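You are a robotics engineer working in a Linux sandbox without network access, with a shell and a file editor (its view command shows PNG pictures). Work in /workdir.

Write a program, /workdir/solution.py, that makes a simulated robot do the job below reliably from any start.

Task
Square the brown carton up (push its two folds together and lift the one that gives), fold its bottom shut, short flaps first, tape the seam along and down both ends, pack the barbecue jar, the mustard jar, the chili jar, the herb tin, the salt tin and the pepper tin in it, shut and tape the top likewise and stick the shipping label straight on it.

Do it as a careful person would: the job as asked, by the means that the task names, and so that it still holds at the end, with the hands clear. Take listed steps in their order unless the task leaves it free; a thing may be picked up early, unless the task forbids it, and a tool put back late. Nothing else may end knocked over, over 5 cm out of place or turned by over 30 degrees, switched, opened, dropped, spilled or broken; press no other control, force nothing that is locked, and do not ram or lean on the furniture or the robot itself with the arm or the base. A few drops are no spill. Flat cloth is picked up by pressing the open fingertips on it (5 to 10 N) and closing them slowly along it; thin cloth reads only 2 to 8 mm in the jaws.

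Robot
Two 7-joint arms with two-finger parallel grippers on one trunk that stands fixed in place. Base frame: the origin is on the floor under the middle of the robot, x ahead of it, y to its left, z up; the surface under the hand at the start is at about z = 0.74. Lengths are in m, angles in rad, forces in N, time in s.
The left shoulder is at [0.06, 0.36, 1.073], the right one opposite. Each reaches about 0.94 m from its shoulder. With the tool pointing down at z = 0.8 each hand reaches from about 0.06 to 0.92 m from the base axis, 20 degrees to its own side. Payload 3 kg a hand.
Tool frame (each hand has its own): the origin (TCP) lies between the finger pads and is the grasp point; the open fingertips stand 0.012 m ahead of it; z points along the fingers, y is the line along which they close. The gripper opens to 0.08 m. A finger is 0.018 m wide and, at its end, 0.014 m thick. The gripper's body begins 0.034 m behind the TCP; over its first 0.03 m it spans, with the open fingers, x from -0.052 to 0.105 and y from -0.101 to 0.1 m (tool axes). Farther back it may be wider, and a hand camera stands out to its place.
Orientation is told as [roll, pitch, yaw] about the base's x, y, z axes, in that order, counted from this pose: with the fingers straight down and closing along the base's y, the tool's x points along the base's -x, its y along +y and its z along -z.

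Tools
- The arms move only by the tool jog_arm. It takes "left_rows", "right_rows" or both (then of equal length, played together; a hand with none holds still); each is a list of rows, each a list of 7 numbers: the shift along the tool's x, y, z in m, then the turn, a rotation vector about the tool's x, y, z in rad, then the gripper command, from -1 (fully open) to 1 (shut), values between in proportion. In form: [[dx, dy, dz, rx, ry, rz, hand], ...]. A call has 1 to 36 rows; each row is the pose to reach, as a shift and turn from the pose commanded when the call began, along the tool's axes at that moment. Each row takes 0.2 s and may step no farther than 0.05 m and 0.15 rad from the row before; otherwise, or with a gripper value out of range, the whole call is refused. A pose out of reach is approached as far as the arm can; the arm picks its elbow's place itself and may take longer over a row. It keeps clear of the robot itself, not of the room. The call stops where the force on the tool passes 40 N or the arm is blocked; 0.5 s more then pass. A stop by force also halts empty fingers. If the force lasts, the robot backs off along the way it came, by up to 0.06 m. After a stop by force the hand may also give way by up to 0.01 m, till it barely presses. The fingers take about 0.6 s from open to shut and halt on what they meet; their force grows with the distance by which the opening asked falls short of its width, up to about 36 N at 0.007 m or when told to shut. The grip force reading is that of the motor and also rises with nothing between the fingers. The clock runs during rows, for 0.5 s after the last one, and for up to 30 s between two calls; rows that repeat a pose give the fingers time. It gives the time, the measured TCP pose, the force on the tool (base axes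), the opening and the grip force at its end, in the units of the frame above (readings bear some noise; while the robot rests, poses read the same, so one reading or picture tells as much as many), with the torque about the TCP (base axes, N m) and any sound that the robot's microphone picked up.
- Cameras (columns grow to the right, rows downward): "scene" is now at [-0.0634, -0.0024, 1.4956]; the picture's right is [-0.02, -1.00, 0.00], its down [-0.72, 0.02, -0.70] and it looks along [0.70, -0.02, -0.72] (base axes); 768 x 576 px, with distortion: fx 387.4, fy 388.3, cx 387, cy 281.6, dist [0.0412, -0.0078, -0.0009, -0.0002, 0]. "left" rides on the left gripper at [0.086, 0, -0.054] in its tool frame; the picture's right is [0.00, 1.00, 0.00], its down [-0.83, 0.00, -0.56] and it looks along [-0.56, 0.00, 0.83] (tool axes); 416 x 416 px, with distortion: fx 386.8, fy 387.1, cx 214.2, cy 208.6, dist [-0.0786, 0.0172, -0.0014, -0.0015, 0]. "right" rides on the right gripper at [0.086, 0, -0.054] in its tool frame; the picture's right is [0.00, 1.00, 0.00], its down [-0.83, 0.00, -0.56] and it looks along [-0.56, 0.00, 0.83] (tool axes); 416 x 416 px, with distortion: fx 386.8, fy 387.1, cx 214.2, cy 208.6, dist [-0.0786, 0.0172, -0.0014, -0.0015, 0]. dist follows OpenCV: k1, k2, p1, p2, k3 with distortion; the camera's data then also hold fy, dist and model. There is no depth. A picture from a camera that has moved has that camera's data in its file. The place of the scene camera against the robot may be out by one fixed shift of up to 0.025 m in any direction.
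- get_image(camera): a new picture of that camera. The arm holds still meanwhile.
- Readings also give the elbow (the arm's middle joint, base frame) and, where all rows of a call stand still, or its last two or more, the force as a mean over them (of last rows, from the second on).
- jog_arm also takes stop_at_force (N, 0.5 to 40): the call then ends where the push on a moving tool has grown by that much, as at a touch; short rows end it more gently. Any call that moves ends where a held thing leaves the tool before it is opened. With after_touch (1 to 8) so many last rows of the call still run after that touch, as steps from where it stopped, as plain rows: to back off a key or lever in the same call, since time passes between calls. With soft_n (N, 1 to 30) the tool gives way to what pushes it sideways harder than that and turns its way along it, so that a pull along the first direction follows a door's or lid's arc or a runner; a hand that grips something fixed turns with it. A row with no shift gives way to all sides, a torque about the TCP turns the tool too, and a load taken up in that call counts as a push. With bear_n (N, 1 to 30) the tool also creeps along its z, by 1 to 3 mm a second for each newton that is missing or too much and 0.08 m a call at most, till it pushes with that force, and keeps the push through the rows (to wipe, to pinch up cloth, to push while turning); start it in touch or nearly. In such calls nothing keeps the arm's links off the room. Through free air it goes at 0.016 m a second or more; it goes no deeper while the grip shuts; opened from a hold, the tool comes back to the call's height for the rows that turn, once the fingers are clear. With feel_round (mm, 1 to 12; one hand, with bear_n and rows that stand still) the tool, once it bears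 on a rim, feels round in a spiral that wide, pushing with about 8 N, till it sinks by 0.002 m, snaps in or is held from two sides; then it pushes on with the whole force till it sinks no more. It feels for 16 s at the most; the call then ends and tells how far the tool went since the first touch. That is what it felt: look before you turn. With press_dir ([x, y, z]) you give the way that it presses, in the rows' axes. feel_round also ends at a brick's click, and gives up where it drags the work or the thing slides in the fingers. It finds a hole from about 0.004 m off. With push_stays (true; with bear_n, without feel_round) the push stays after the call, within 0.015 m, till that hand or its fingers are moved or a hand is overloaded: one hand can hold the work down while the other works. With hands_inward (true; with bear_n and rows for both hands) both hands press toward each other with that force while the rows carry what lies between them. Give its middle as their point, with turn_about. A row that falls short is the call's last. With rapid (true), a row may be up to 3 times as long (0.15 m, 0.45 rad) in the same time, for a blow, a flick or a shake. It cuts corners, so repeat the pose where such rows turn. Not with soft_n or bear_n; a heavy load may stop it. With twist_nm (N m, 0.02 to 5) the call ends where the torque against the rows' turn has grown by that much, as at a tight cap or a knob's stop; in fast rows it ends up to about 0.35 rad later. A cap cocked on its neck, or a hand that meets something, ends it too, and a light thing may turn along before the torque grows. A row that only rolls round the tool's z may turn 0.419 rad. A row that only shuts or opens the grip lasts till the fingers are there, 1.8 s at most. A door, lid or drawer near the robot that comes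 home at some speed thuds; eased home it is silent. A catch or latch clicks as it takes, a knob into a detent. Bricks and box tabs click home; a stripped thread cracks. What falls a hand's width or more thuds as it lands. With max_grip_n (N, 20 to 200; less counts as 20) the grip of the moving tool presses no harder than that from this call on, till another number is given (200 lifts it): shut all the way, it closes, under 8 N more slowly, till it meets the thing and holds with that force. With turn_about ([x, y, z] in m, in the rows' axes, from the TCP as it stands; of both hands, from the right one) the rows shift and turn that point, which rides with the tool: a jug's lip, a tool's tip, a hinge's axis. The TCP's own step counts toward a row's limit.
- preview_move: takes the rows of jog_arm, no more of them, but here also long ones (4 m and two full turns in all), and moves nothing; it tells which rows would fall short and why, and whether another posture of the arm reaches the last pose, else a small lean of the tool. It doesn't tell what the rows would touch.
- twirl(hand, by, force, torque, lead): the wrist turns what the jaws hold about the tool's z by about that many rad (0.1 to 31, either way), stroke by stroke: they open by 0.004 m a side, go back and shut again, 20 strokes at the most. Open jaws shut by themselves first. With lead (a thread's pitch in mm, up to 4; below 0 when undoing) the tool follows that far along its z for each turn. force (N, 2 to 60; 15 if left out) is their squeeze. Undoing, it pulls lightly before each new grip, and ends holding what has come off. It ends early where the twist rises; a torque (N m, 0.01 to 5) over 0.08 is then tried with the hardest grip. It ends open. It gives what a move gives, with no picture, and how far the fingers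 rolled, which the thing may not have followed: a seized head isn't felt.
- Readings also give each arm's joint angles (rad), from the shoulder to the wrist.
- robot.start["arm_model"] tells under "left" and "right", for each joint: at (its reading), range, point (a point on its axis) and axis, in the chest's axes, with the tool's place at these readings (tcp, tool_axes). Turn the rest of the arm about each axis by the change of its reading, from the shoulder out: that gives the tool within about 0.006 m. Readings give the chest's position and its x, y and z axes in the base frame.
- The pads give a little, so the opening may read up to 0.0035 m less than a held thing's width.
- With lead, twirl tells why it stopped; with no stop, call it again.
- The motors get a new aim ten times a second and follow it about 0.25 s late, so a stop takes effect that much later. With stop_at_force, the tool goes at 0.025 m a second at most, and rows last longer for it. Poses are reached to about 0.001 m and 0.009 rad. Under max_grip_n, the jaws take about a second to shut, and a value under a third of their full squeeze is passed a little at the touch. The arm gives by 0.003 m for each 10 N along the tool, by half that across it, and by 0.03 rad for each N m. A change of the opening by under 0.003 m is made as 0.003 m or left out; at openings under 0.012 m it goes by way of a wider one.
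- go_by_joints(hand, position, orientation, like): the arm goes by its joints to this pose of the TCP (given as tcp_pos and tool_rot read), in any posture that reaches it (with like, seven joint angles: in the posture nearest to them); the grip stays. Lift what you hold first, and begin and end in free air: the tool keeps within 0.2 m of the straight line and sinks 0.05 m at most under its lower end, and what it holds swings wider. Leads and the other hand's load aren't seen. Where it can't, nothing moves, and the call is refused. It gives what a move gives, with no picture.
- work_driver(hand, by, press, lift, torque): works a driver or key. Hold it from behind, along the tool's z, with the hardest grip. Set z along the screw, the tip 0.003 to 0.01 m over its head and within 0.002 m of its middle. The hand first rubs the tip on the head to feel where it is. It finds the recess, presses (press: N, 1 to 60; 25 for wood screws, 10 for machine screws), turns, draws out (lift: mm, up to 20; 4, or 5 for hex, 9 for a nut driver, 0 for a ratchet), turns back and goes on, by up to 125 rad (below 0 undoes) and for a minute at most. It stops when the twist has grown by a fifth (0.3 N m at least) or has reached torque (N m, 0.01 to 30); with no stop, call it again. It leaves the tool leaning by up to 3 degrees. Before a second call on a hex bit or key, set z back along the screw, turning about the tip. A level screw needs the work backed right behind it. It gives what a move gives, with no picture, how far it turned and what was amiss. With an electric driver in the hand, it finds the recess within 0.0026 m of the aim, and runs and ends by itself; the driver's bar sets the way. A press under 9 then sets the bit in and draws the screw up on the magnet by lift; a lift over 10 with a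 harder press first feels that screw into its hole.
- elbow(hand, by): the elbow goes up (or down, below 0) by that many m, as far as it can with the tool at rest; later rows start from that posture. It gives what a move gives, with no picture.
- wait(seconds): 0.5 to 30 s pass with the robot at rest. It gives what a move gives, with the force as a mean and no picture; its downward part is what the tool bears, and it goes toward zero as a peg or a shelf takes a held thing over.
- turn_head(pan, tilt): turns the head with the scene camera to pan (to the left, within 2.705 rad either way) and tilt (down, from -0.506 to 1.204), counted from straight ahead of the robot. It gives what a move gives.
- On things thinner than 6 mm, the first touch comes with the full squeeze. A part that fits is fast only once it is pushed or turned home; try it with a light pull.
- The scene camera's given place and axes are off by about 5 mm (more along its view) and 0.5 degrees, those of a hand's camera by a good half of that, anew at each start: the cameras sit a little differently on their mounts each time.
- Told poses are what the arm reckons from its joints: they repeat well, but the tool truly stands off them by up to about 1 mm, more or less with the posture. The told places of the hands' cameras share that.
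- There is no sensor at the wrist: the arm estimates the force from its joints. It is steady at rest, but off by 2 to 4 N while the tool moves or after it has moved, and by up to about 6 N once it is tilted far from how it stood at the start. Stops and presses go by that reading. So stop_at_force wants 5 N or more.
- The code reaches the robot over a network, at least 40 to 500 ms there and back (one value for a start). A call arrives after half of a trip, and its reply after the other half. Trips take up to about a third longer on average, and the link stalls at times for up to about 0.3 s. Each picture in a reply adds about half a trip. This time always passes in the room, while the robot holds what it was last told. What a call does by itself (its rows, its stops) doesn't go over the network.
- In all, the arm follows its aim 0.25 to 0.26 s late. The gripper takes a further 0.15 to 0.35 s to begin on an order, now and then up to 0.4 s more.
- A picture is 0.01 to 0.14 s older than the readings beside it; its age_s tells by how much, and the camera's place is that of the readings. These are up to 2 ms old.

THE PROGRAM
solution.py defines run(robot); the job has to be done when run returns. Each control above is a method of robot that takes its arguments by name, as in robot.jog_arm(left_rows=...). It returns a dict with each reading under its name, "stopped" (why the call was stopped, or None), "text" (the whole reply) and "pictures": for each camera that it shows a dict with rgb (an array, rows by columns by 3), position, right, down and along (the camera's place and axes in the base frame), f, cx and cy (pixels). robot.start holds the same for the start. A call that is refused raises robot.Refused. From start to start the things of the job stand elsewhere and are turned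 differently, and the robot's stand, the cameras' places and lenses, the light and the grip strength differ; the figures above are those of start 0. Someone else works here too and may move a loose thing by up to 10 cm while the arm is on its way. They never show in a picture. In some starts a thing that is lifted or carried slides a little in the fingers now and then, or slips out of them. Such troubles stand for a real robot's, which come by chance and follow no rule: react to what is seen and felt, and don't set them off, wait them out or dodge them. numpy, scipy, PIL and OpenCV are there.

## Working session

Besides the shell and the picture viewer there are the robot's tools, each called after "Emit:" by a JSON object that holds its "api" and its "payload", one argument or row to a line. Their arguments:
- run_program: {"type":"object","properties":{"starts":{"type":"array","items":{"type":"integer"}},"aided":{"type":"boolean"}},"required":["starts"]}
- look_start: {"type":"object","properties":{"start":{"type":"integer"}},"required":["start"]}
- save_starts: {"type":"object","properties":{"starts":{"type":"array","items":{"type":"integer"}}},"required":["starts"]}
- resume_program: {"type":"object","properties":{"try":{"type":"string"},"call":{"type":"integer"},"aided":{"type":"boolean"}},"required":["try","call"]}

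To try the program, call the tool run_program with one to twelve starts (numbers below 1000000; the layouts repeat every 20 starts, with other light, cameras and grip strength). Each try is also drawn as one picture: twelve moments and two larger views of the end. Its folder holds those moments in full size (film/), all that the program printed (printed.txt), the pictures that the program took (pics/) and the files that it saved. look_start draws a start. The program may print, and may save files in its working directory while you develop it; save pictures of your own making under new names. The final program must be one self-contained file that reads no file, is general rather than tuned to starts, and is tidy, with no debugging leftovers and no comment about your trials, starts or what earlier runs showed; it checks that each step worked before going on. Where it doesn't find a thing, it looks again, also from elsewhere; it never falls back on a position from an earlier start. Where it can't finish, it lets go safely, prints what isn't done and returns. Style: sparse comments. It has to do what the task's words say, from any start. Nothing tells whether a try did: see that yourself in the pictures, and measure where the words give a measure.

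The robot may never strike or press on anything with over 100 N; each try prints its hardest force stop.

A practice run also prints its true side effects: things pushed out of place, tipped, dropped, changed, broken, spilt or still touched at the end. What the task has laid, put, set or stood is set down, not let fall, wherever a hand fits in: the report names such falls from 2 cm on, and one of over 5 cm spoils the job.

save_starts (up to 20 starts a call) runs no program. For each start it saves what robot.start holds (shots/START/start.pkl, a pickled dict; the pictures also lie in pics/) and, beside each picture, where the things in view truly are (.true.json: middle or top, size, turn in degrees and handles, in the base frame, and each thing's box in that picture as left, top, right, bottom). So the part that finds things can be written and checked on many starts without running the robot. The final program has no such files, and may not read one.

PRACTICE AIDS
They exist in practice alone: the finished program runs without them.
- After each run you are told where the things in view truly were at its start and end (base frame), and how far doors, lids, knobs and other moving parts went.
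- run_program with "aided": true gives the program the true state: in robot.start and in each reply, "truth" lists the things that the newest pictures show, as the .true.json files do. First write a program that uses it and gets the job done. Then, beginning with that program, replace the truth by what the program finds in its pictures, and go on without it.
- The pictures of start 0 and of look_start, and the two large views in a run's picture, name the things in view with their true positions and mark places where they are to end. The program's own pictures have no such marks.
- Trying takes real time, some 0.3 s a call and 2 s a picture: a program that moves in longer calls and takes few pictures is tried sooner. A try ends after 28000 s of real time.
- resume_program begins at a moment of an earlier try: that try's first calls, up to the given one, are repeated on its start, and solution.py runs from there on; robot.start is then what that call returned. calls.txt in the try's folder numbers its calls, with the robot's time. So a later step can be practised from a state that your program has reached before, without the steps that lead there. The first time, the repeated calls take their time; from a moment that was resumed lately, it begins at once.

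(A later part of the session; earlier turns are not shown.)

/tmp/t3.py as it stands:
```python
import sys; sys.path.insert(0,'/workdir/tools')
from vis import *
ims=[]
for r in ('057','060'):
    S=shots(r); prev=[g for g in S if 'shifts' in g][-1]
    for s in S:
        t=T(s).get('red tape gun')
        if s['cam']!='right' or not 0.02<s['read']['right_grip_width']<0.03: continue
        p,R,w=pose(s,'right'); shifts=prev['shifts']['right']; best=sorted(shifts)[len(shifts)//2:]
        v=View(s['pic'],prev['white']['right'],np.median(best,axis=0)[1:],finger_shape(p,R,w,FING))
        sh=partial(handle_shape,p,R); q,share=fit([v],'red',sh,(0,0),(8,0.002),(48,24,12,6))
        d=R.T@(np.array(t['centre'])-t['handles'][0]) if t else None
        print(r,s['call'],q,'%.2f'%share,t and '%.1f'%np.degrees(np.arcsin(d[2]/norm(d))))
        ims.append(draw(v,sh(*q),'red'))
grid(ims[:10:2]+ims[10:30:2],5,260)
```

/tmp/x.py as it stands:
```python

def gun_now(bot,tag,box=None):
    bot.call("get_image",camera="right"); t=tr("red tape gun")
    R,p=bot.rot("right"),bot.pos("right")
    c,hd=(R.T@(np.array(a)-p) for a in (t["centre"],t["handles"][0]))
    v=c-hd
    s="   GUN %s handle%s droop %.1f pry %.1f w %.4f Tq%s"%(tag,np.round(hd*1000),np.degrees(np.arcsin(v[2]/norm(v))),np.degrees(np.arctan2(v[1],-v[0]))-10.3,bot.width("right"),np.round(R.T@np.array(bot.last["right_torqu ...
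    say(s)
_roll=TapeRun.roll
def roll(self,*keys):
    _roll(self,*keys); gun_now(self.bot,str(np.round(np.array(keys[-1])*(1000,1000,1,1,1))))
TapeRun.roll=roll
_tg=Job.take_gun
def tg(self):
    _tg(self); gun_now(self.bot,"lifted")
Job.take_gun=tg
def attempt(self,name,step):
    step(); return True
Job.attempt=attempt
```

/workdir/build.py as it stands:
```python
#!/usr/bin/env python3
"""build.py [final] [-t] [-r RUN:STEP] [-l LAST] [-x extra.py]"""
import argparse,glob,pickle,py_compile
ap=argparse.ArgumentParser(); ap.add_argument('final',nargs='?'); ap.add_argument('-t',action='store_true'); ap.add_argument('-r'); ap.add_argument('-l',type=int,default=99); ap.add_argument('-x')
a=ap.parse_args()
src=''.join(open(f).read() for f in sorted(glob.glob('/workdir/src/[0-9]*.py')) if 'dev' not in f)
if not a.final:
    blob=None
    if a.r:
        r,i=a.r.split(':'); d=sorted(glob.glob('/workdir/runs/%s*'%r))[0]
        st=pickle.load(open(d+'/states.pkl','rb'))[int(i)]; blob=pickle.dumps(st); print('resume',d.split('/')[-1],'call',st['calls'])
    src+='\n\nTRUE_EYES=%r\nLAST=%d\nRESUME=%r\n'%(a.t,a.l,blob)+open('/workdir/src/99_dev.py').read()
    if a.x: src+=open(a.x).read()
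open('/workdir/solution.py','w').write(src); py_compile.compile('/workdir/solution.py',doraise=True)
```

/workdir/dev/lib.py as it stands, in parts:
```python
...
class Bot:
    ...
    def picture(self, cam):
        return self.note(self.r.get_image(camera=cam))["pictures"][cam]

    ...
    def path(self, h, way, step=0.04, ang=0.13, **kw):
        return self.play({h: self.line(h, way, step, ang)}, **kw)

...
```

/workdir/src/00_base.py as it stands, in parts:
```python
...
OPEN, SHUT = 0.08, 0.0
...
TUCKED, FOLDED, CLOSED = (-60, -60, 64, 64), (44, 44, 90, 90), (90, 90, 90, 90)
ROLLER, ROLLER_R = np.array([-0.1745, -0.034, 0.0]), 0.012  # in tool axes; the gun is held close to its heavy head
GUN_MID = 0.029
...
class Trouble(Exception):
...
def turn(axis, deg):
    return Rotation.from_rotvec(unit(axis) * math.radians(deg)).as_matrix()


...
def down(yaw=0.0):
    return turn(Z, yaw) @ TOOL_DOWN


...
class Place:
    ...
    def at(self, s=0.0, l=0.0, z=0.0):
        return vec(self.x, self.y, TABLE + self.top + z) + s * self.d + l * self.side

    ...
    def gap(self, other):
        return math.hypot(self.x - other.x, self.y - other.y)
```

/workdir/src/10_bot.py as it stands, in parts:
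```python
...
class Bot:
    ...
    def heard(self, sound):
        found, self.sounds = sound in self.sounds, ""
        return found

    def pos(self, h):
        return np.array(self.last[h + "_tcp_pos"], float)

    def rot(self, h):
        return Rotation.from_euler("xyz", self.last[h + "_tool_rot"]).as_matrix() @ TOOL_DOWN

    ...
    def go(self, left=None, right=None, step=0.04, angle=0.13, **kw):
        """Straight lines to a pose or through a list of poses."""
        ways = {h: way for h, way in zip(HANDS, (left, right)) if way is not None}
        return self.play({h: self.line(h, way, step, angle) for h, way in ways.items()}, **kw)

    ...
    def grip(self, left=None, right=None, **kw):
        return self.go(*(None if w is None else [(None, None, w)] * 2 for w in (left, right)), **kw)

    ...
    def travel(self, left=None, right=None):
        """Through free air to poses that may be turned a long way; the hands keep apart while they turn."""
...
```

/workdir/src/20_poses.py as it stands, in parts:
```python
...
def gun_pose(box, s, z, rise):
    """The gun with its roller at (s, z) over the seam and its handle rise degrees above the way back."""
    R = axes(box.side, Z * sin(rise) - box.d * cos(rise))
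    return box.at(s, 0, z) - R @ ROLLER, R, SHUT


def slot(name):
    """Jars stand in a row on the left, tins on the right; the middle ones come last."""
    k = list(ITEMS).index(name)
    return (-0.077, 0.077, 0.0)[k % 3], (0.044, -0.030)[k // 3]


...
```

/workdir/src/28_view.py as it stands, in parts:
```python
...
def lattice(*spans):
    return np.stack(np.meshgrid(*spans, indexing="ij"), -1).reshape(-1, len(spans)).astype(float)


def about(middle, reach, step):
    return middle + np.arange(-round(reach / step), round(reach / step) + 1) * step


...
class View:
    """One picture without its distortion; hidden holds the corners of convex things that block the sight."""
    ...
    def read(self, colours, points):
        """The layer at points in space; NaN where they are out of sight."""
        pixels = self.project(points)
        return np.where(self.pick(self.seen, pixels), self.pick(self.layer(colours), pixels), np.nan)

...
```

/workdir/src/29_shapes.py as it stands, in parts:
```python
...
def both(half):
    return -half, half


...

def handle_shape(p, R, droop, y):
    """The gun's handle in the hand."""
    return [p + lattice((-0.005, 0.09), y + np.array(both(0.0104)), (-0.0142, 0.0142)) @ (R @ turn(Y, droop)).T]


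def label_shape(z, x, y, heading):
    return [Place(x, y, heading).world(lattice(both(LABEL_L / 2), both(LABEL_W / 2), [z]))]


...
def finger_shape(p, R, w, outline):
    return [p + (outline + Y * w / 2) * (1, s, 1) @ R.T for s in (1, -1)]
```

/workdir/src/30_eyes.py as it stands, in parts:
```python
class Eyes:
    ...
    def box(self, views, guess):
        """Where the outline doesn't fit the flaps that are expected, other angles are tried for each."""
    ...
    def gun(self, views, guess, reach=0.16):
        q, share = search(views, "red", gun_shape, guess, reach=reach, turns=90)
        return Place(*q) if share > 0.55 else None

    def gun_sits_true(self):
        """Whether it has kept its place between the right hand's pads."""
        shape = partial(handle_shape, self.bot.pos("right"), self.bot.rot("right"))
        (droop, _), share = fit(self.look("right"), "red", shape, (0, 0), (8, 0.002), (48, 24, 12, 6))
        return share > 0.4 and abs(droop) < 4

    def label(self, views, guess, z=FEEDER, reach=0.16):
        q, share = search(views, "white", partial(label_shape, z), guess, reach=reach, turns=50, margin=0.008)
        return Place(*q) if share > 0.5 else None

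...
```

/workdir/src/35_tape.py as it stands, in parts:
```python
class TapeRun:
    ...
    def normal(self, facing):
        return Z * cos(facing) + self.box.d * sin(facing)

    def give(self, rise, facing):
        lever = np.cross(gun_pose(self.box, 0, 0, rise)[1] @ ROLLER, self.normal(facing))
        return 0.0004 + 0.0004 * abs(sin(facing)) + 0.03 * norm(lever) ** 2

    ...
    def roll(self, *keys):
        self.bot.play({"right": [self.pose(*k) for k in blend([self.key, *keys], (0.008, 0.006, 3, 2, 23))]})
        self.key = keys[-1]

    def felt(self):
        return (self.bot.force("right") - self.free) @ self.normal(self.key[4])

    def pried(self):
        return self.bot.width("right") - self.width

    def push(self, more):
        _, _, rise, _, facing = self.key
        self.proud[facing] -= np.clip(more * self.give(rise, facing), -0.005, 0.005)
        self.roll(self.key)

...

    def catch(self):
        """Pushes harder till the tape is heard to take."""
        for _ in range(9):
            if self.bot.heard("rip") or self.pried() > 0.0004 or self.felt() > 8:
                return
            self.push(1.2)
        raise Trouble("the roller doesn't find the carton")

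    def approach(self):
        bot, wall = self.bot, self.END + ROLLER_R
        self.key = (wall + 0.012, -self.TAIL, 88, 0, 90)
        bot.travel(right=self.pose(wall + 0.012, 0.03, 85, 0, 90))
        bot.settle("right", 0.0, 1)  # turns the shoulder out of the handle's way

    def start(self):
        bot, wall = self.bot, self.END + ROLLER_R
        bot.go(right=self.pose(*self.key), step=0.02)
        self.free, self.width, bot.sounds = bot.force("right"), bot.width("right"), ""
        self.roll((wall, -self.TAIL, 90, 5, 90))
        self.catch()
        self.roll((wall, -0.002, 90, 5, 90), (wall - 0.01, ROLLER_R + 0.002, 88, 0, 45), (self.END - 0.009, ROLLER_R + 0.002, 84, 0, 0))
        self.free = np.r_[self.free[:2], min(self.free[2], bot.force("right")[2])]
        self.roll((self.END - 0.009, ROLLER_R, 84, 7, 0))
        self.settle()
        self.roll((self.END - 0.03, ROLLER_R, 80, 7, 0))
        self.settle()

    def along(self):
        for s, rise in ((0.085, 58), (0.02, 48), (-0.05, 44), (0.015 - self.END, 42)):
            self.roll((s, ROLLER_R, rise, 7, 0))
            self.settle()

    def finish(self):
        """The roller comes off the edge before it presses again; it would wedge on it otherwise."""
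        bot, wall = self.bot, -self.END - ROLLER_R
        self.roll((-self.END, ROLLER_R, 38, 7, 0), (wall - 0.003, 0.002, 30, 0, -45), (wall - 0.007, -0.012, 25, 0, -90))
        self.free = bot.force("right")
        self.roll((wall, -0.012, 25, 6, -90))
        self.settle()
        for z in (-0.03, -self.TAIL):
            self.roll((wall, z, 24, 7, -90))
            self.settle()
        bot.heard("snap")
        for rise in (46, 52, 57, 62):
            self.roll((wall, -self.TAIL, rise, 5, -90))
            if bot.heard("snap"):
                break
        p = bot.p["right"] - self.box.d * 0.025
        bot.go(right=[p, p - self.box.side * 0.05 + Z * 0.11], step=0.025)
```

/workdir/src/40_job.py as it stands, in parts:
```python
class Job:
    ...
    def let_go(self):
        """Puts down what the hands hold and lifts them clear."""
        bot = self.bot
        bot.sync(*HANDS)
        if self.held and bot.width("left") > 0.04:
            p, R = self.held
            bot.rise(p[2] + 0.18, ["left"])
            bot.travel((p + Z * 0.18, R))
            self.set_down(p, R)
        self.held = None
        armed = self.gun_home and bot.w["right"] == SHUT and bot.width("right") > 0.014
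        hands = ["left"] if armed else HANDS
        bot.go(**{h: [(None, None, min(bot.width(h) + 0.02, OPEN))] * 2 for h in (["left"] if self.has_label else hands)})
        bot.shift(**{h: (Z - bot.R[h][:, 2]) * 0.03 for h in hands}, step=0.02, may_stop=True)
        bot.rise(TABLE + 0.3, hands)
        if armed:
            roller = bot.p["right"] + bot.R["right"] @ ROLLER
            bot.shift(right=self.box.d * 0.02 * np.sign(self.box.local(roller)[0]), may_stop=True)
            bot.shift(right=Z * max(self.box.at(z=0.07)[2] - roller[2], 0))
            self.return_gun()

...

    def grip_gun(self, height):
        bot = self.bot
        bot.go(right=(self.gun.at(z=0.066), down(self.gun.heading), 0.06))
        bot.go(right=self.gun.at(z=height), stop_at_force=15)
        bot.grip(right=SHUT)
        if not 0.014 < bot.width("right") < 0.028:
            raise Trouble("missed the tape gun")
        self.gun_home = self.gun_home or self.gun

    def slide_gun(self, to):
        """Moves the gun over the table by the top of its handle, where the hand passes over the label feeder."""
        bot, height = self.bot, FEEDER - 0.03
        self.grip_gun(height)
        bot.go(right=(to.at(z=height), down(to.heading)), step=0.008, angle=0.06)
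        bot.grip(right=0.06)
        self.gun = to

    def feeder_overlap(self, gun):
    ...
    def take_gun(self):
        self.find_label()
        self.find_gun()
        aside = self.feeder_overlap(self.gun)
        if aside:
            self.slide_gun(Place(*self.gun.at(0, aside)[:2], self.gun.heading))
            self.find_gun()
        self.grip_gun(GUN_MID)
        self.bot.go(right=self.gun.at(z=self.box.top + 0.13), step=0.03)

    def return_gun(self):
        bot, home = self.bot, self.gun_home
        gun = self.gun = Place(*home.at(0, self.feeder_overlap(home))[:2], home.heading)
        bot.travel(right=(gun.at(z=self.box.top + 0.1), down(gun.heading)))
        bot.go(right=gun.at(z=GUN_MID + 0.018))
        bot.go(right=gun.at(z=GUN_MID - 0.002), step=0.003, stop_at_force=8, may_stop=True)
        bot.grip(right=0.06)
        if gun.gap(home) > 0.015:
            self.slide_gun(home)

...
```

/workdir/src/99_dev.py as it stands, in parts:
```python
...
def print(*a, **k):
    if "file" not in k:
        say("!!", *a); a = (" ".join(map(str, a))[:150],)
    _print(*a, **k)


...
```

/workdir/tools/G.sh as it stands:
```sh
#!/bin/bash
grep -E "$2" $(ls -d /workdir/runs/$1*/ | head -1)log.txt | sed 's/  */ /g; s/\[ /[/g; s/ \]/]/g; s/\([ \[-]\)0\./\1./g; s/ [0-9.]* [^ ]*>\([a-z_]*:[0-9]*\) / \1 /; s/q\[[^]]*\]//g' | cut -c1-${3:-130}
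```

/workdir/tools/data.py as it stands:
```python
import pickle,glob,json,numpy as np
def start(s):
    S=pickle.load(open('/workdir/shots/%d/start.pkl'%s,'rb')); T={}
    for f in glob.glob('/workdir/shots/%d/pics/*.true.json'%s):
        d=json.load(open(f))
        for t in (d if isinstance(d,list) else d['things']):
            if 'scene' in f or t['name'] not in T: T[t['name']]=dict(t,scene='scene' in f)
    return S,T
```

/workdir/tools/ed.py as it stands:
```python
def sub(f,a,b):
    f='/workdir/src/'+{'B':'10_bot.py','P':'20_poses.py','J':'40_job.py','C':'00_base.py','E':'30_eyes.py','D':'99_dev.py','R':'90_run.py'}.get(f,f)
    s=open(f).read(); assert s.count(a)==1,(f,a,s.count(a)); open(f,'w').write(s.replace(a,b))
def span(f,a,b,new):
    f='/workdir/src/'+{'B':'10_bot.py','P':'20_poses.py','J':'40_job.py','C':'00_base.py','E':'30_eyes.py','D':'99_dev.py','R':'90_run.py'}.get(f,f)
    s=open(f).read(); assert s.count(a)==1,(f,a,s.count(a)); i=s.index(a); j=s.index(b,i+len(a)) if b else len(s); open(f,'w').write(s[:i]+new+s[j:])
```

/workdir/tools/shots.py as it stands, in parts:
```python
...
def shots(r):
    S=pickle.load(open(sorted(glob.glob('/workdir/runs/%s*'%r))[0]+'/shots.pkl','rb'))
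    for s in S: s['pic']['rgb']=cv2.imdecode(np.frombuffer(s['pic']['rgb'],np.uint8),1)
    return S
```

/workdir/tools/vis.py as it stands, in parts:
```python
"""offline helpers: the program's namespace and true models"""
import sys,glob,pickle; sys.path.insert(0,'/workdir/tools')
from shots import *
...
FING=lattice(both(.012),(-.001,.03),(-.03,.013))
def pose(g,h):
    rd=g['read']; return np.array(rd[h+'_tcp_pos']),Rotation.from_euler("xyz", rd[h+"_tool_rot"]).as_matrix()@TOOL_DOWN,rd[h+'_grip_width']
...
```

```bash
cd /workdir
cat > /tmp/e.py <<'E'
import sys; sys.path.insert(0,'/workdir/tools')
from ed import *
span('C','ROLLER, ROLLER_R =','LABEL_L','''ROLLER, ROLLER_R = np.array([-0.1745, -0.034, 0.0]), 0.012  # from the grasp, which lies close to the gun's heavy head
GUN_MID, GUN_LEAN = 0.029, 15  # leaning pads span more of the handle
''')
sub('P','return box.at(s, 0, z) - R @ ROLLER, R, SHUT','return box.at(s, 0, z) - R @ ROLLER, R @ turn(Y, -GUN_LEAN), SHUT')
sub('P','def slot(name):','''def on_gun(gun, z, lean=GUN_LEAN):
    return gun.at(z=z), down(gun.heading) @ turn(Y, -lean)


def slot(name):''')
sub('29_shapes.py','(R @ turn(Y, droop)).T','(R @ turn(Y, GUN_LEAN + droop)).T')
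sub('29_shapes.py','lattice((-0.005, 0.09)','lattice((-0.005, 0.08)')
T='35_tape.py'
sub(T,'lever = np.cross(gun_pose(self.box, 0, 0, rise)[1] @ ROLLER, self.normal(facing))','lever = np.cross(gun_pose(self.box, 0, 0, rise)[0] - self.box.at(), self.normal(facing))')
span(T,'    def catch(self):','    def approach','''    def catch(self):
        """Pushes harder till the tape is heard to take."""
        for _ in range(9):
            if self.bot.heard("rip") or self.pried() > 0.0005 or self.felt() > 8:
                return
            self.push(1.2)
        raise Trouble("the roller doesn't find the carton")

''')
sub(T,'''        self.catch()
''','''        self.catch()
        if self.pried() < 0.0003 and self.felt() < 7:
            self.push(1.2)
        self.roll((wall, -0.018, 90, 5, 90))
        self.catch()
''')
s=open('/workdir/src/'+T).read()
s=s.replace('ROLLER_R, 84, 7, 0','ROLLER_R, 84, 8, 0').replace('ROLLER_R, 80, 7, 0','ROLLER_R, 80, 8, 0').replace('ROLLER_R, rise, 7, 0','ROLLER_R, rise, 8, 0').replace('ROLLER_R, 38, 7, 0','ROLLER_R, 38, 8, 0')
open('/workdir/src/'+T,'w').write(s)
sub('J','roller = bot.p["right"] + bot.R["right"] @ ROLLER','roller = bot.p["right"] + bot.R["right"] @ turn(Y, GUN_LEAN) @ ROLLER')
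sub('J','''    def grip_gun(self, height):
        bot = self.bot
        bot.go(right=(self.gun.at(z=0.066), down(self.gun.heading), 0.06))''','''    def grip_gun(self, height, lean):
        bot = self.bot
        bot.go(right=(*on_gun(self.gun, 0.074, lean), 0.06))''')
sub('J','''        self.grip_gun(height)
        bot.go(right=(to.at(z=height), down(to.heading)), step''','''        self.grip_gun(height, 0)
        bot.go(right=on_gun(to, height, 0), step''')
sub('J','self.grip_gun(GUN_MID)','self.grip_gun(GUN_MID, GUN_LEAN)')
sub('J','bot.travel(right=(gun.at(z=self.box.top + 0.1), down(gun.heading)))','bot.travel(right=on_gun(gun, self.box.top + 0.1))')
sub('J','''        bot.grip(right=0.06)
        if gun.gap(home) > 0.015:''','''        bot.grip(right=0.06)
        bot.go(right=gun.at(z=0.074))
        if gun.gap(home) > 0.015:''')
E
python3 /tmp/e.py; sed -i 's/R,p=bot.rot("right"),bot.pos("right")/R,p=bot.rot("right")@turn(Y,GUN_LEAN),bot.pos("right")/' /tmp/x.py; cp /tmp/x.py dev/gun_watch.py; ./build.py -r 055_start7:6 -l 6 -x /tmp/x.py
```

```text
resume 055_start7 call 212
```

Emit:
{"api": "resume_program", "payload": {
  "try": "055_start7",
  "call": 212,
  "aided": true
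}}

```text
start 7: the program ran to its end; ended at 477 s after 37 calls; force stops 0; side effects: mo carton back bottom is still touched; mo carton front bottom is still touched; mo gun is still touched; picture: runs/062_start7/film.png
truly, at the start (base frame, m): brown carton middle [0.635, 0.035, 0.742], turned -90.0 degrees; barbecue jar middle [0.475, 0.208, 0.777], turned 119.0 degrees; brown carton inside top [0.59, 0.035, 0.828], turned -90.0 degrees; mustard jar middle [0.526, 0.408, 0.777], turned 84.0 degrees; chili jar middle [0.788, 0.212, 0.777], turned 158.0 degrees; herb tin middle [0.491, 0.33, 0.769], turned 177.0 degrees; salt tin middle [0.621, 0.337, 0.769], turned -174.0 degrees; pepper tin middle [0.824, 0.04, 0.769], turned -138.0 degrees; shipping label middle [0.71, -0.51, 0.815], turned -90.0 degrees; brown carton back bottom flap middle [0.541, -0.135, 0.752], turned to 0.0 degrees (shut 90.0, open 0.0); brown carton front bottom flap middle [0.541, 0.035, 0.742], turned to 0.0 degrees (shut 90.0, open 0.0); brown carton right bottom flap middle [0.545, -0.17, 0.745], turned to -0.0 degrees (shut 90.0, open 0.0); brown carton left bottom flap middle [0.545, 0.07, 0.749], turned to 0.0 degrees (shut 90.0, open 0.0); brown carton back wall middle [0.635, -0.135, 0.752], turned to 178.0 degrees (shut 90.0, open 0.0); brown carton left wall middle [0.635, 0.07, 0.749], turned to 2.0 degrees (shut 90.0, open 0.0)
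truly, at the end (base frame, m): brown carton middle [0.532, 0.05, 0.876], turned -158.0 degrees; barbecue jar middle [0.627, 0.439, 0.777], turned 117.0 degrees; mustard jar middle [0.526, 0.408, 0.777], turned 84.0 degrees; chili jar middle [0.788, 0.246, 0.777], turned 160.0 degrees; herb tin middle [0.491, 0.33, 0.769], turned 177.0 degrees; salt tin middle [0.648, 0.339, 0.769], turned -174.0 degrees; pepper tin middle [0.798, 0.347, 0.769], turned -141.0 degrees; shipping label middle [0.71, -0.51, 0.815], turned -90.0 degrees; brown carton right bottom flap middle [0.491, -0.06, 0.923], turned to 90.0 degrees (shut 90.0, open 0.0); red tape gun middle [0.737, 0.042, 1.103], turned 29.0 degrees; brown carton back bottom flap middle [0.579, -0.072, 0.927], turned to 90.3 degrees (shut 90.0, open 0.0); brown carton front bottom flap middle [0.548, 0.01, 0.927], turned to 90.3 degrees (shut 90.0, open 0.0); brown carton right wall middle [0.451, -0.076, 0.876], turned to 89.6 degrees (shut 90.0, open 0.0); brown carton back wall middle [0.595, -0.112, 0.876], turned to 90.4 degrees (shut 90.0, open 0.0); brown carton right top flap middle [0.451, -0.076, 0.786], turned to 0.0 degrees (shut 90.0, open 0.0); brown carton front top flap middle [0.532, 0.05, 0.783], turned to 0.1 degrees (shut 90.0, open 0.0)
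truly, parts that move: brown carton back bottom flap turns from 90 (shut) to 0 (open) degrees: 0 at the start, 0 to 90.3 on the way, 90.3 at the end; brown carton front bottom flap turns from 90 (shut) to 0 (open) degrees: 0 at the start, 0 to 90.3 on the way, 90.3 at the end; brown carton right bottom flap turns from 90 (shut) to 0 (open) degrees: -0 at the start, -0 to 90 on the way, 90 at the end; brown carton left bottom flap turns from 90 (shut) to 0 (open) degrees: 0 at the start, 0 to 90 on the way, 90 at the end; brown carton back wall turns from 90 (shut) to 0 (open) degrees: 178 at the start, 90.4 to 178 on the way, 90.4 at the end; brown carton left wall turns from 90 (shut) to 0 (open) degrees: 2 at the start, 2 to 89 on the way, 89 at the end; brown carton right wall turns from 90 (shut) to 0 (open) degrees: 89 at the start, 89 to 89.6 on the way, 89.6 at the end; brown carton front top flap turns from 90 (shut) to 0 (open) degrees: -0.1 at the start, -0.1 to 0.1 on the way, 0.1 at the end
FAILED in tape the bottom Trouble('the tape gun has turned in the fingers')
```

```bash
cd /workdir && tools/G.sh 062 'GUN|tape:[0-9]+ +\||taped' | awk '/GUN/{printf " || %s %s %s %s %s %s\n",$2,$3,$(NF-6),$(NF-5),$(NF-4),$(NF-3); next}{printf "%s",$0}' | cut -c1-150
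```

```text
 || lifted handle[59. droop .6 pry .4
 243 tape:1445 | r [.719 -.357 1.137] F[-5 3 -2] w0.0221  244 tape:1445 | r [.718 .034 1.135] F[-4 4 -2] w0.0221  245 tape:1445 | r [.718 .034 1.137] 
```

```bash
cd /workdir && sed -i "s/for r in ('057','060')/for r in ('062',)/; s/^grid.*/grid(ims+[s['pic']['rgb'] for s in S[-4:-3]],4,340)/" /tmp/t3.py; python3 /tmp/t3.py
```

```text
062 242 [-0.602  0.001] 0.29 15.3
062 246 [-1.109  0.   ] 0.25 15.8
062 249 [-1.046  0.   ] 0.23 15.8
```

View /workdir/v/a.png

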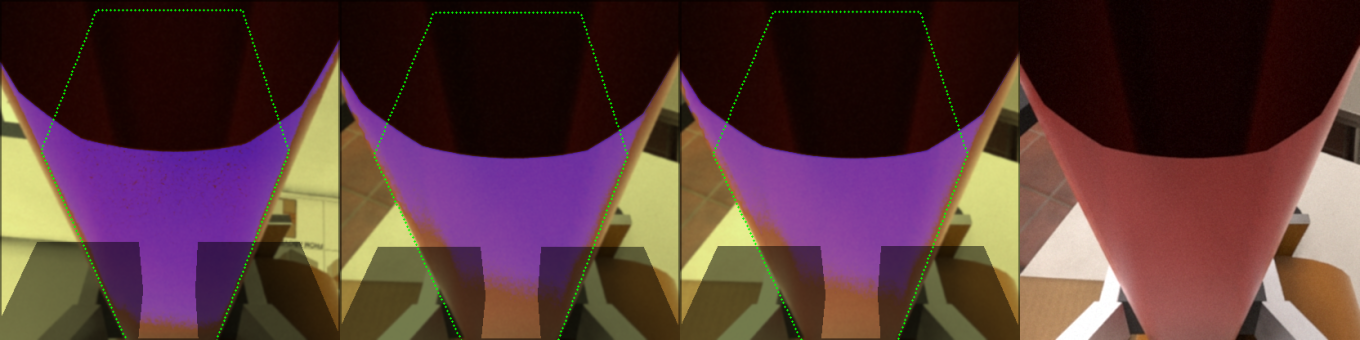

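```bash
cd /workdir && cat > /tmp/e.py <<'E'
import sys; sys.path.insert(0,'/workdir/tools')
from ed import *
span('29_shapes.py','def handle_shape(','def label_shape(','')
span('E','    def gun_sits_true(self):','    def label(self','''    def gun_sits_true(self):
        """Whether the handle's edges are where they belong in the right hand's picture."""
        view, p, R = self.view("right"), self.bot.pos("right"), self.bot.rot("right") @ turn(Y, GUN_LEAN)
        on, beside = (view.read("red", p + lattice(about(0.054, 0.008, 0.002), both(y), [-0.0142]) @ R.T) for y in (0.0075, 0.0135))
        return np.nan_to_num(on).mean() > 0.4 > np.nan_to_num(beside).mean()

''')
E
python3 /tmp/e.py; cat > /tmp/t3.py <<'E'
import sys; sys.path.insert(0,'/workdir/tools')
from vis import *
ims=[]
for r in ('062',):
    S=shots(r); prev=[g for g in S if 'shifts' in g][-1]
    for s in S:
        if s['cam']!='right' or not 0.02<s['read']['right_grip_width']<0.03: continue
        p,R,w=pose(s,'right'); shifts=prev['shifts']['right']; best=sorted(shifts)[len(shifts)//2:]
        v=View(s['pic'],prev['white']['right'],np.median(best,axis=0)[1:],finger_shape(p,R,w,FING))
        for d in (-8,-4,0,4,8):
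            R2=R@turn(Y,GUN_LEAN+d)
            print(d,[round(float(np.nan_to_num(v.read("red", p + lattice(about(0.054, 0.008, 0.002), both(y), [-0.0142]) @ R2.T)).mean()),2) for y in (0.0075,0.0135)],end=' ')
        print()
E
python3 /tmp/t3.py; ./build.py -r 055_start7:6 -l 6 -x dev/gun_watch.py
```

```text
-8 [0.66, 0.4] -4 [0.33, 0.04] 0 [0.0, 0.0] 4 [0.0, 0.0] 8 [0.0, 0.0] 
-8 [0.66, 0.28] -4 [0.22, 0.0] 0 [0.0, 0.0] 4 [0.0, 0.0] 8 [0.0, 0.0] 
-8 [0.66, 0.28] -4 [0.22, 0.0] 0 [0.0, 0.0] 4 [0.0, 0.0] 8 [0.0, 0.0] 
resume 055_start7 call 212
```

Emit:
{"api": "resume_program", "payload": {
  "try": "055_start7",
  "call": 212,
  "aided": true
}}

```text
start 7: the program ran to its end; ended at 482 s after 37 calls; force stops 0; side effects: mo carton back bottom is still touched; mo carton front bottom is still touched; mo gun is still touched; picture: runs/063_start7/film.png
truly, at the start (base frame, m): brown carton middle [0.635, 0.035, 0.742], turned -90.0 degrees; barbecue jar middle [0.475, 0.208, 0.777], turned 119.0 degrees; brown carton inside top [0.59, 0.035, 0.828], turned -90.0 degrees; mustard jar middle [0.526, 0.408, 0.777], turned 84.0 degrees; chili jar middle [0.788, 0.212, 0.777], turned 158.0 degrees; herb tin middle [0.491, 0.33, 0.769], turned 177.0 degrees; salt tin middle [0.621, 0.337, 0.769], turned -174.0 degrees; pepper tin middle [0.824, 0.04, 0.769], turned -138.0 degrees; shipping label middle [0.71, -0.51, 0.815], turned -90.0 degrees; brown carton back bottom flap middle [0.541, -0.135, 0.752], turned to 0.0 degrees (shut 90.0, open 0.0); brown carton front bottom flap middle [0.541, 0.035, 0.742], turned to 0.0 degrees (shut 90.0, open 0.0); brown carton right bottom flap middle [0.545, -0.17, 0.745], turned to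 -0.0 degrees (shut 90.0, open 0.0); brown carton left bottom flap middle [0.545, 0.07, 0.749], turned to 0.0 degrees (shut 90.0, open 0.0); brown carton back wall middle [0.635, -0.135, 0.752], turned to 178.0 degrees (shut 90.0, open 0.0); brown carton left wall middle [0.635, 0.07, 0.749], turned to 2.0 degrees (shut 90.0, open 0.0)
truly, at the end (base frame, m): brown carton middle [0.533, 0.049, 0.876], turned -159.0 degrees; barbecue jar middle [0.627, 0.439, 0.777], turned 117.0 degrees; mustard jar middle [0.526, 0.408, 0.777], turned 84.0 degrees; chili jar middle [0.788, 0.246, 0.777], turned 160.0 degrees; herb tin middle [0.491, 0.33, 0.769], turned 177.0 degrees; salt tin middle [0.648, 0.339, 0.769], turned -174.0 degrees; pepper tin middle [0.798, 0.347, 0.769], turned -141.0 degrees; shipping label middle [0.71, -0.51, 0.815], turned -90.0 degrees; brown carton right bottom flap middle [0.491, -0.061, 0.923], turned to 90.0 degrees (shut 90.0, open 0.0); red tape gun middle [0.738, 0.038, 1.103], turned 27.0 degrees; brown carton back bottom flap middle [0.58, -0.073, 0.927], turned to 90.3 degrees (shut 90.0, open 0.0); brown carton front bottom flap middle [0.548, 0.009, 0.927], turned to 90.3 degrees (shut 90.0, open 0.0); brown carton right wall middle [0.451, -0.076, 0.876], turned to 89.9 degrees (shut 90.0, open 0.0); brown carton back wall middle [0.596, -0.113, 0.876], turned to 90.1 degrees (shut 90.0, open 0.0); brown carton right top flap middle [0.451, -0.076, 0.786], turned to 0.0 degrees (shut 90.0, open 0.0); brown carton front top flap middle [0.533, 0.049, 0.783], turned to -0.3 degrees (shut 90.0, open 0.0)
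truly, parts that move: brown carton back bottom flap turns from 90 (shut) to 0 (open) degrees: 0 at the start, 0 to 90.3 on the way, 90.3 at the end; brown carton front bottom flap turns from 90 (shut) to 0 (open) degrees: 0 at the start, 0 to 90.3 on the way, 90.3 at the end; brown carton right bottom flap turns from 90 (shut) to 0 (open) degrees: -0 at the start, -0 to 90 on the way, 90 at the end; brown carton left bottom flap turns from 90 (shut) to 0 (open) degrees: 0 at the start, 0 to 90 on the way, 90 at the end; brown carton back wall turns from 90 (shut) to 0 (open) degrees: 178 at the start, 90.1 to 178 on the way, 90.1 at the end; brown carton left wall turns from 90 (shut) to 0 (open) degrees: 2 at the start, 2 to 89 on the way, 89 at the end; brown carton right wall turns from 90 (shut) to 0 (open) degrees: 89 at the start, 89 to 89.9 on the way, 89.9 at the end; brown carton front top flap turns from 90 (shut) to 0 (open) degrees: -0.1 at the start, -0.3 to -0.1 on the way, -0.3 at the end
FAILED in tape the bottom Trouble('the tape gun has turned in the fingers')
```

```bash
cd /workdir && tools/G.sh 063 'GUN|tape:[0-9]+ +\||taped' | awk '/GUN/{printf " || %s %s %s %s %s %s\n",$2,$3,$(NF-6),$(NF-5),$(NF-4),$(NF-3); next}{printf "%s",$0}' | cut -c1-190
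```

```text
 || lifted handle[59. droop .5 pry .5
 243 tape:1440 | r [.72 -.357 1.135] F[-4 2 -4] w0.0221  244 tape:1440 | r [.716 .031 1.136] F[-3 4 -3] w0.0221  245 tape:1440 | r [.719 .031 1.136] F[-3 5 -3] w0.0221 
```

```bash
cd /workdir && wc -l src/*.py && cat src/00_base.py && cat /tmp/t3.py
```

```text
  109 src/00_base.py
  206 src/10_bot.py
  102 src/20_poses.py
  175 src/28_view.py
   52 src/29_shapes.py
  100 src/30_eyes.py
  107 src/35_tape.py
  665 src/40_job.py
    9 src/90_run.py
  151 src/99_dev.py
 1676 total
"""Erects, tapes, packs, shuts and labels a carton with two arms."""
import math
from functools import partial

import cv2
import numpy as np
from scipy.spatial.transform import Rotation, Slerp

HANDS = ("left", "right")
X, Y, Z = np.eye(3)
OUTWARD = {"left": Y, "right": -Y}
ELBOW = 0.2  # third joint of the plain posture
TOOL_DOWN = np.diag([-1.0, 1.0, -1.0])
OPEN, SHUT = 0.08, 0.0
TIP, PAD = 0.011, 0.009  # TCP to the finger's end; half a finger's width
HAND_POINTS = np.array([(x, y * s, z) for s in (1, -1) for x, y, z in (
    *((x, y, z) for x in (-0.01, 0.01) for y, z in ((0.038, 0.011), (0.052, 0.011), (0.064, -0.018))),
    *((x, y, -0.035) for x in (-0.025, 0.025) for y in (0.04, 0.07, 0.1)),
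    (-0.052, 0.016, -0.045), (0.074, 0.02, -0.05), (0.108, 0.02, -0.05))])

TABLE = 0.74
CARD, FLAP, WALL = 0.0037, 0.083, 0.101
HALF_L, HALF_W = 0.12, 0.085  # the carton's inside
FOLD = HALF_L + HALF_W
UPRIGHT, UPTURNED = 0.1052, 0.1897  # height of the shut end that faces up
ITEMS = {"barbecue jar": 0.074, "mustard jar": 0.074, "chili jar": 0.074,
         "herb tin": 0.058, "salt tin": 0.058, "pepper tin": 0.058}
STANDING, FLARED, OPENED = (0, 0, 0, 0), (-60, -60, 0, 0), (-60, -60, -67, -67)  # degrees inward: long, then short flaps
TUCKED, FOLDED, CLOSED = (-60, -60, 64, 64), (44, 44, 90, 90), (90, 90, 90, 90)
ROLLER, ROLLER_R = np.array([-0.1745, -0.034, 0.0]), 0.012  # from the grasp, which lies close to the gun's heavy head
GUN_MID, GUN_LEAN = 0.029, 15  # leaning pads span more of the handle
LABEL_L, LABEL_W, FEEDER = 0.114, 0.076, 0.075


class Trouble(Exception):
    pass


def vec(*a):
    return np.array(a, float)


def norm(v):
    return float(np.linalg.norm(v))


def unit(v):
    return np.asarray(v, float) / norm(v)


def sin(deg):
    return math.sin(math.radians(deg))


def cos(deg):
    return math.cos(math.radians(deg))


def turn(axis, deg):
    return Rotation.from_rotvec(unit(axis) * math.radians(deg)).as_matrix()


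def rotvec(R):
    return Rotation.from_matrix(R).as_rotvec()


def axes(z, x):
    z = unit(z)
    x = unit(x - (x @ z) * z)
    return np.column_stack([x, np.cross(z, x), z])


def down(yaw=0.0):
    return turn(Z, yaw) @ TOOL_DOWN


def blend(keys, steps):
    """Tuples between the keys, no farther apart than steps; the first key is left out."""
    out = []
    for a, b in zip(keys, keys[1:]):
        a, b = np.array(a, float), np.array(b, float)
        n = max(1, math.ceil(np.max(np.abs(b - a) / steps) - 1e-6))
        out += [a + (b - a) * k / n for k in range(1, n + 1)]
    return out


class Place:
    """A frame over the table: d ahead along the heading (degrees), side to its left, z from the height top."""

    def __init__(self, x, y, heading=0.0, top=0.0, flaps=None):
        self.x, self.y, self.heading, self.top, self.flaps = float(x), float(y), float(heading), top, flaps
        self.xy = vec(x, y)
        self.d, self.side = vec(cos(heading), sin(heading), 0), vec(-sin(heading), cos(heading), 0)

    def at(self, s=0.0, l=0.0, z=0.0):
        return vec(self.x, self.y, TABLE + self.top + z) + s * self.d + l * self.side

    def world(self, points):
        return self.at() + points @ np.array([self.d, self.side, Z])

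    def local(self, p):
        q = np.asarray(p, float)[..., :2] - (self.x, self.y)
        return q @ self.d[:2], q @ self.side[:2]

    def key(self):
        return self.x, self.y, self.heading

    def gap(self, other):
        return math.hypot(self.x - other.x, self.y - other.y)
import sys; sys.path.insert(0,'/workdir/tools')
from vis import *
ims=[]
for r in ('062',):
    S=shots(r); prev=[g for g in S if 'shifts' in g][-1]
    for s in S:
        if s['cam']!='right' or not 0.02<s['read']['right_grip_width']<0.03: continue
        p,R,w=pose(s,'right'); shifts=prev['shifts']['right']; best=sorted(shifts)[len(shifts)//2:]
        v=View(s['pic'],prev['white']['right'],np.median(best,axis=0)[1:],finger_shape(p,R,w,FING))
        for d in (-8,-4,0,4,8):
            R2=R@turn(Y,GUN_LEAN+d)
            print(d,[round(float(np.nan_to_num(v.read("red", p + lattice(about(0.054, 0.008, 0.002), both(y), [-0.0142]) @ R2.T)).mean()),2) for y in (0.0075,0.0135)],end=' ')
        print()
```

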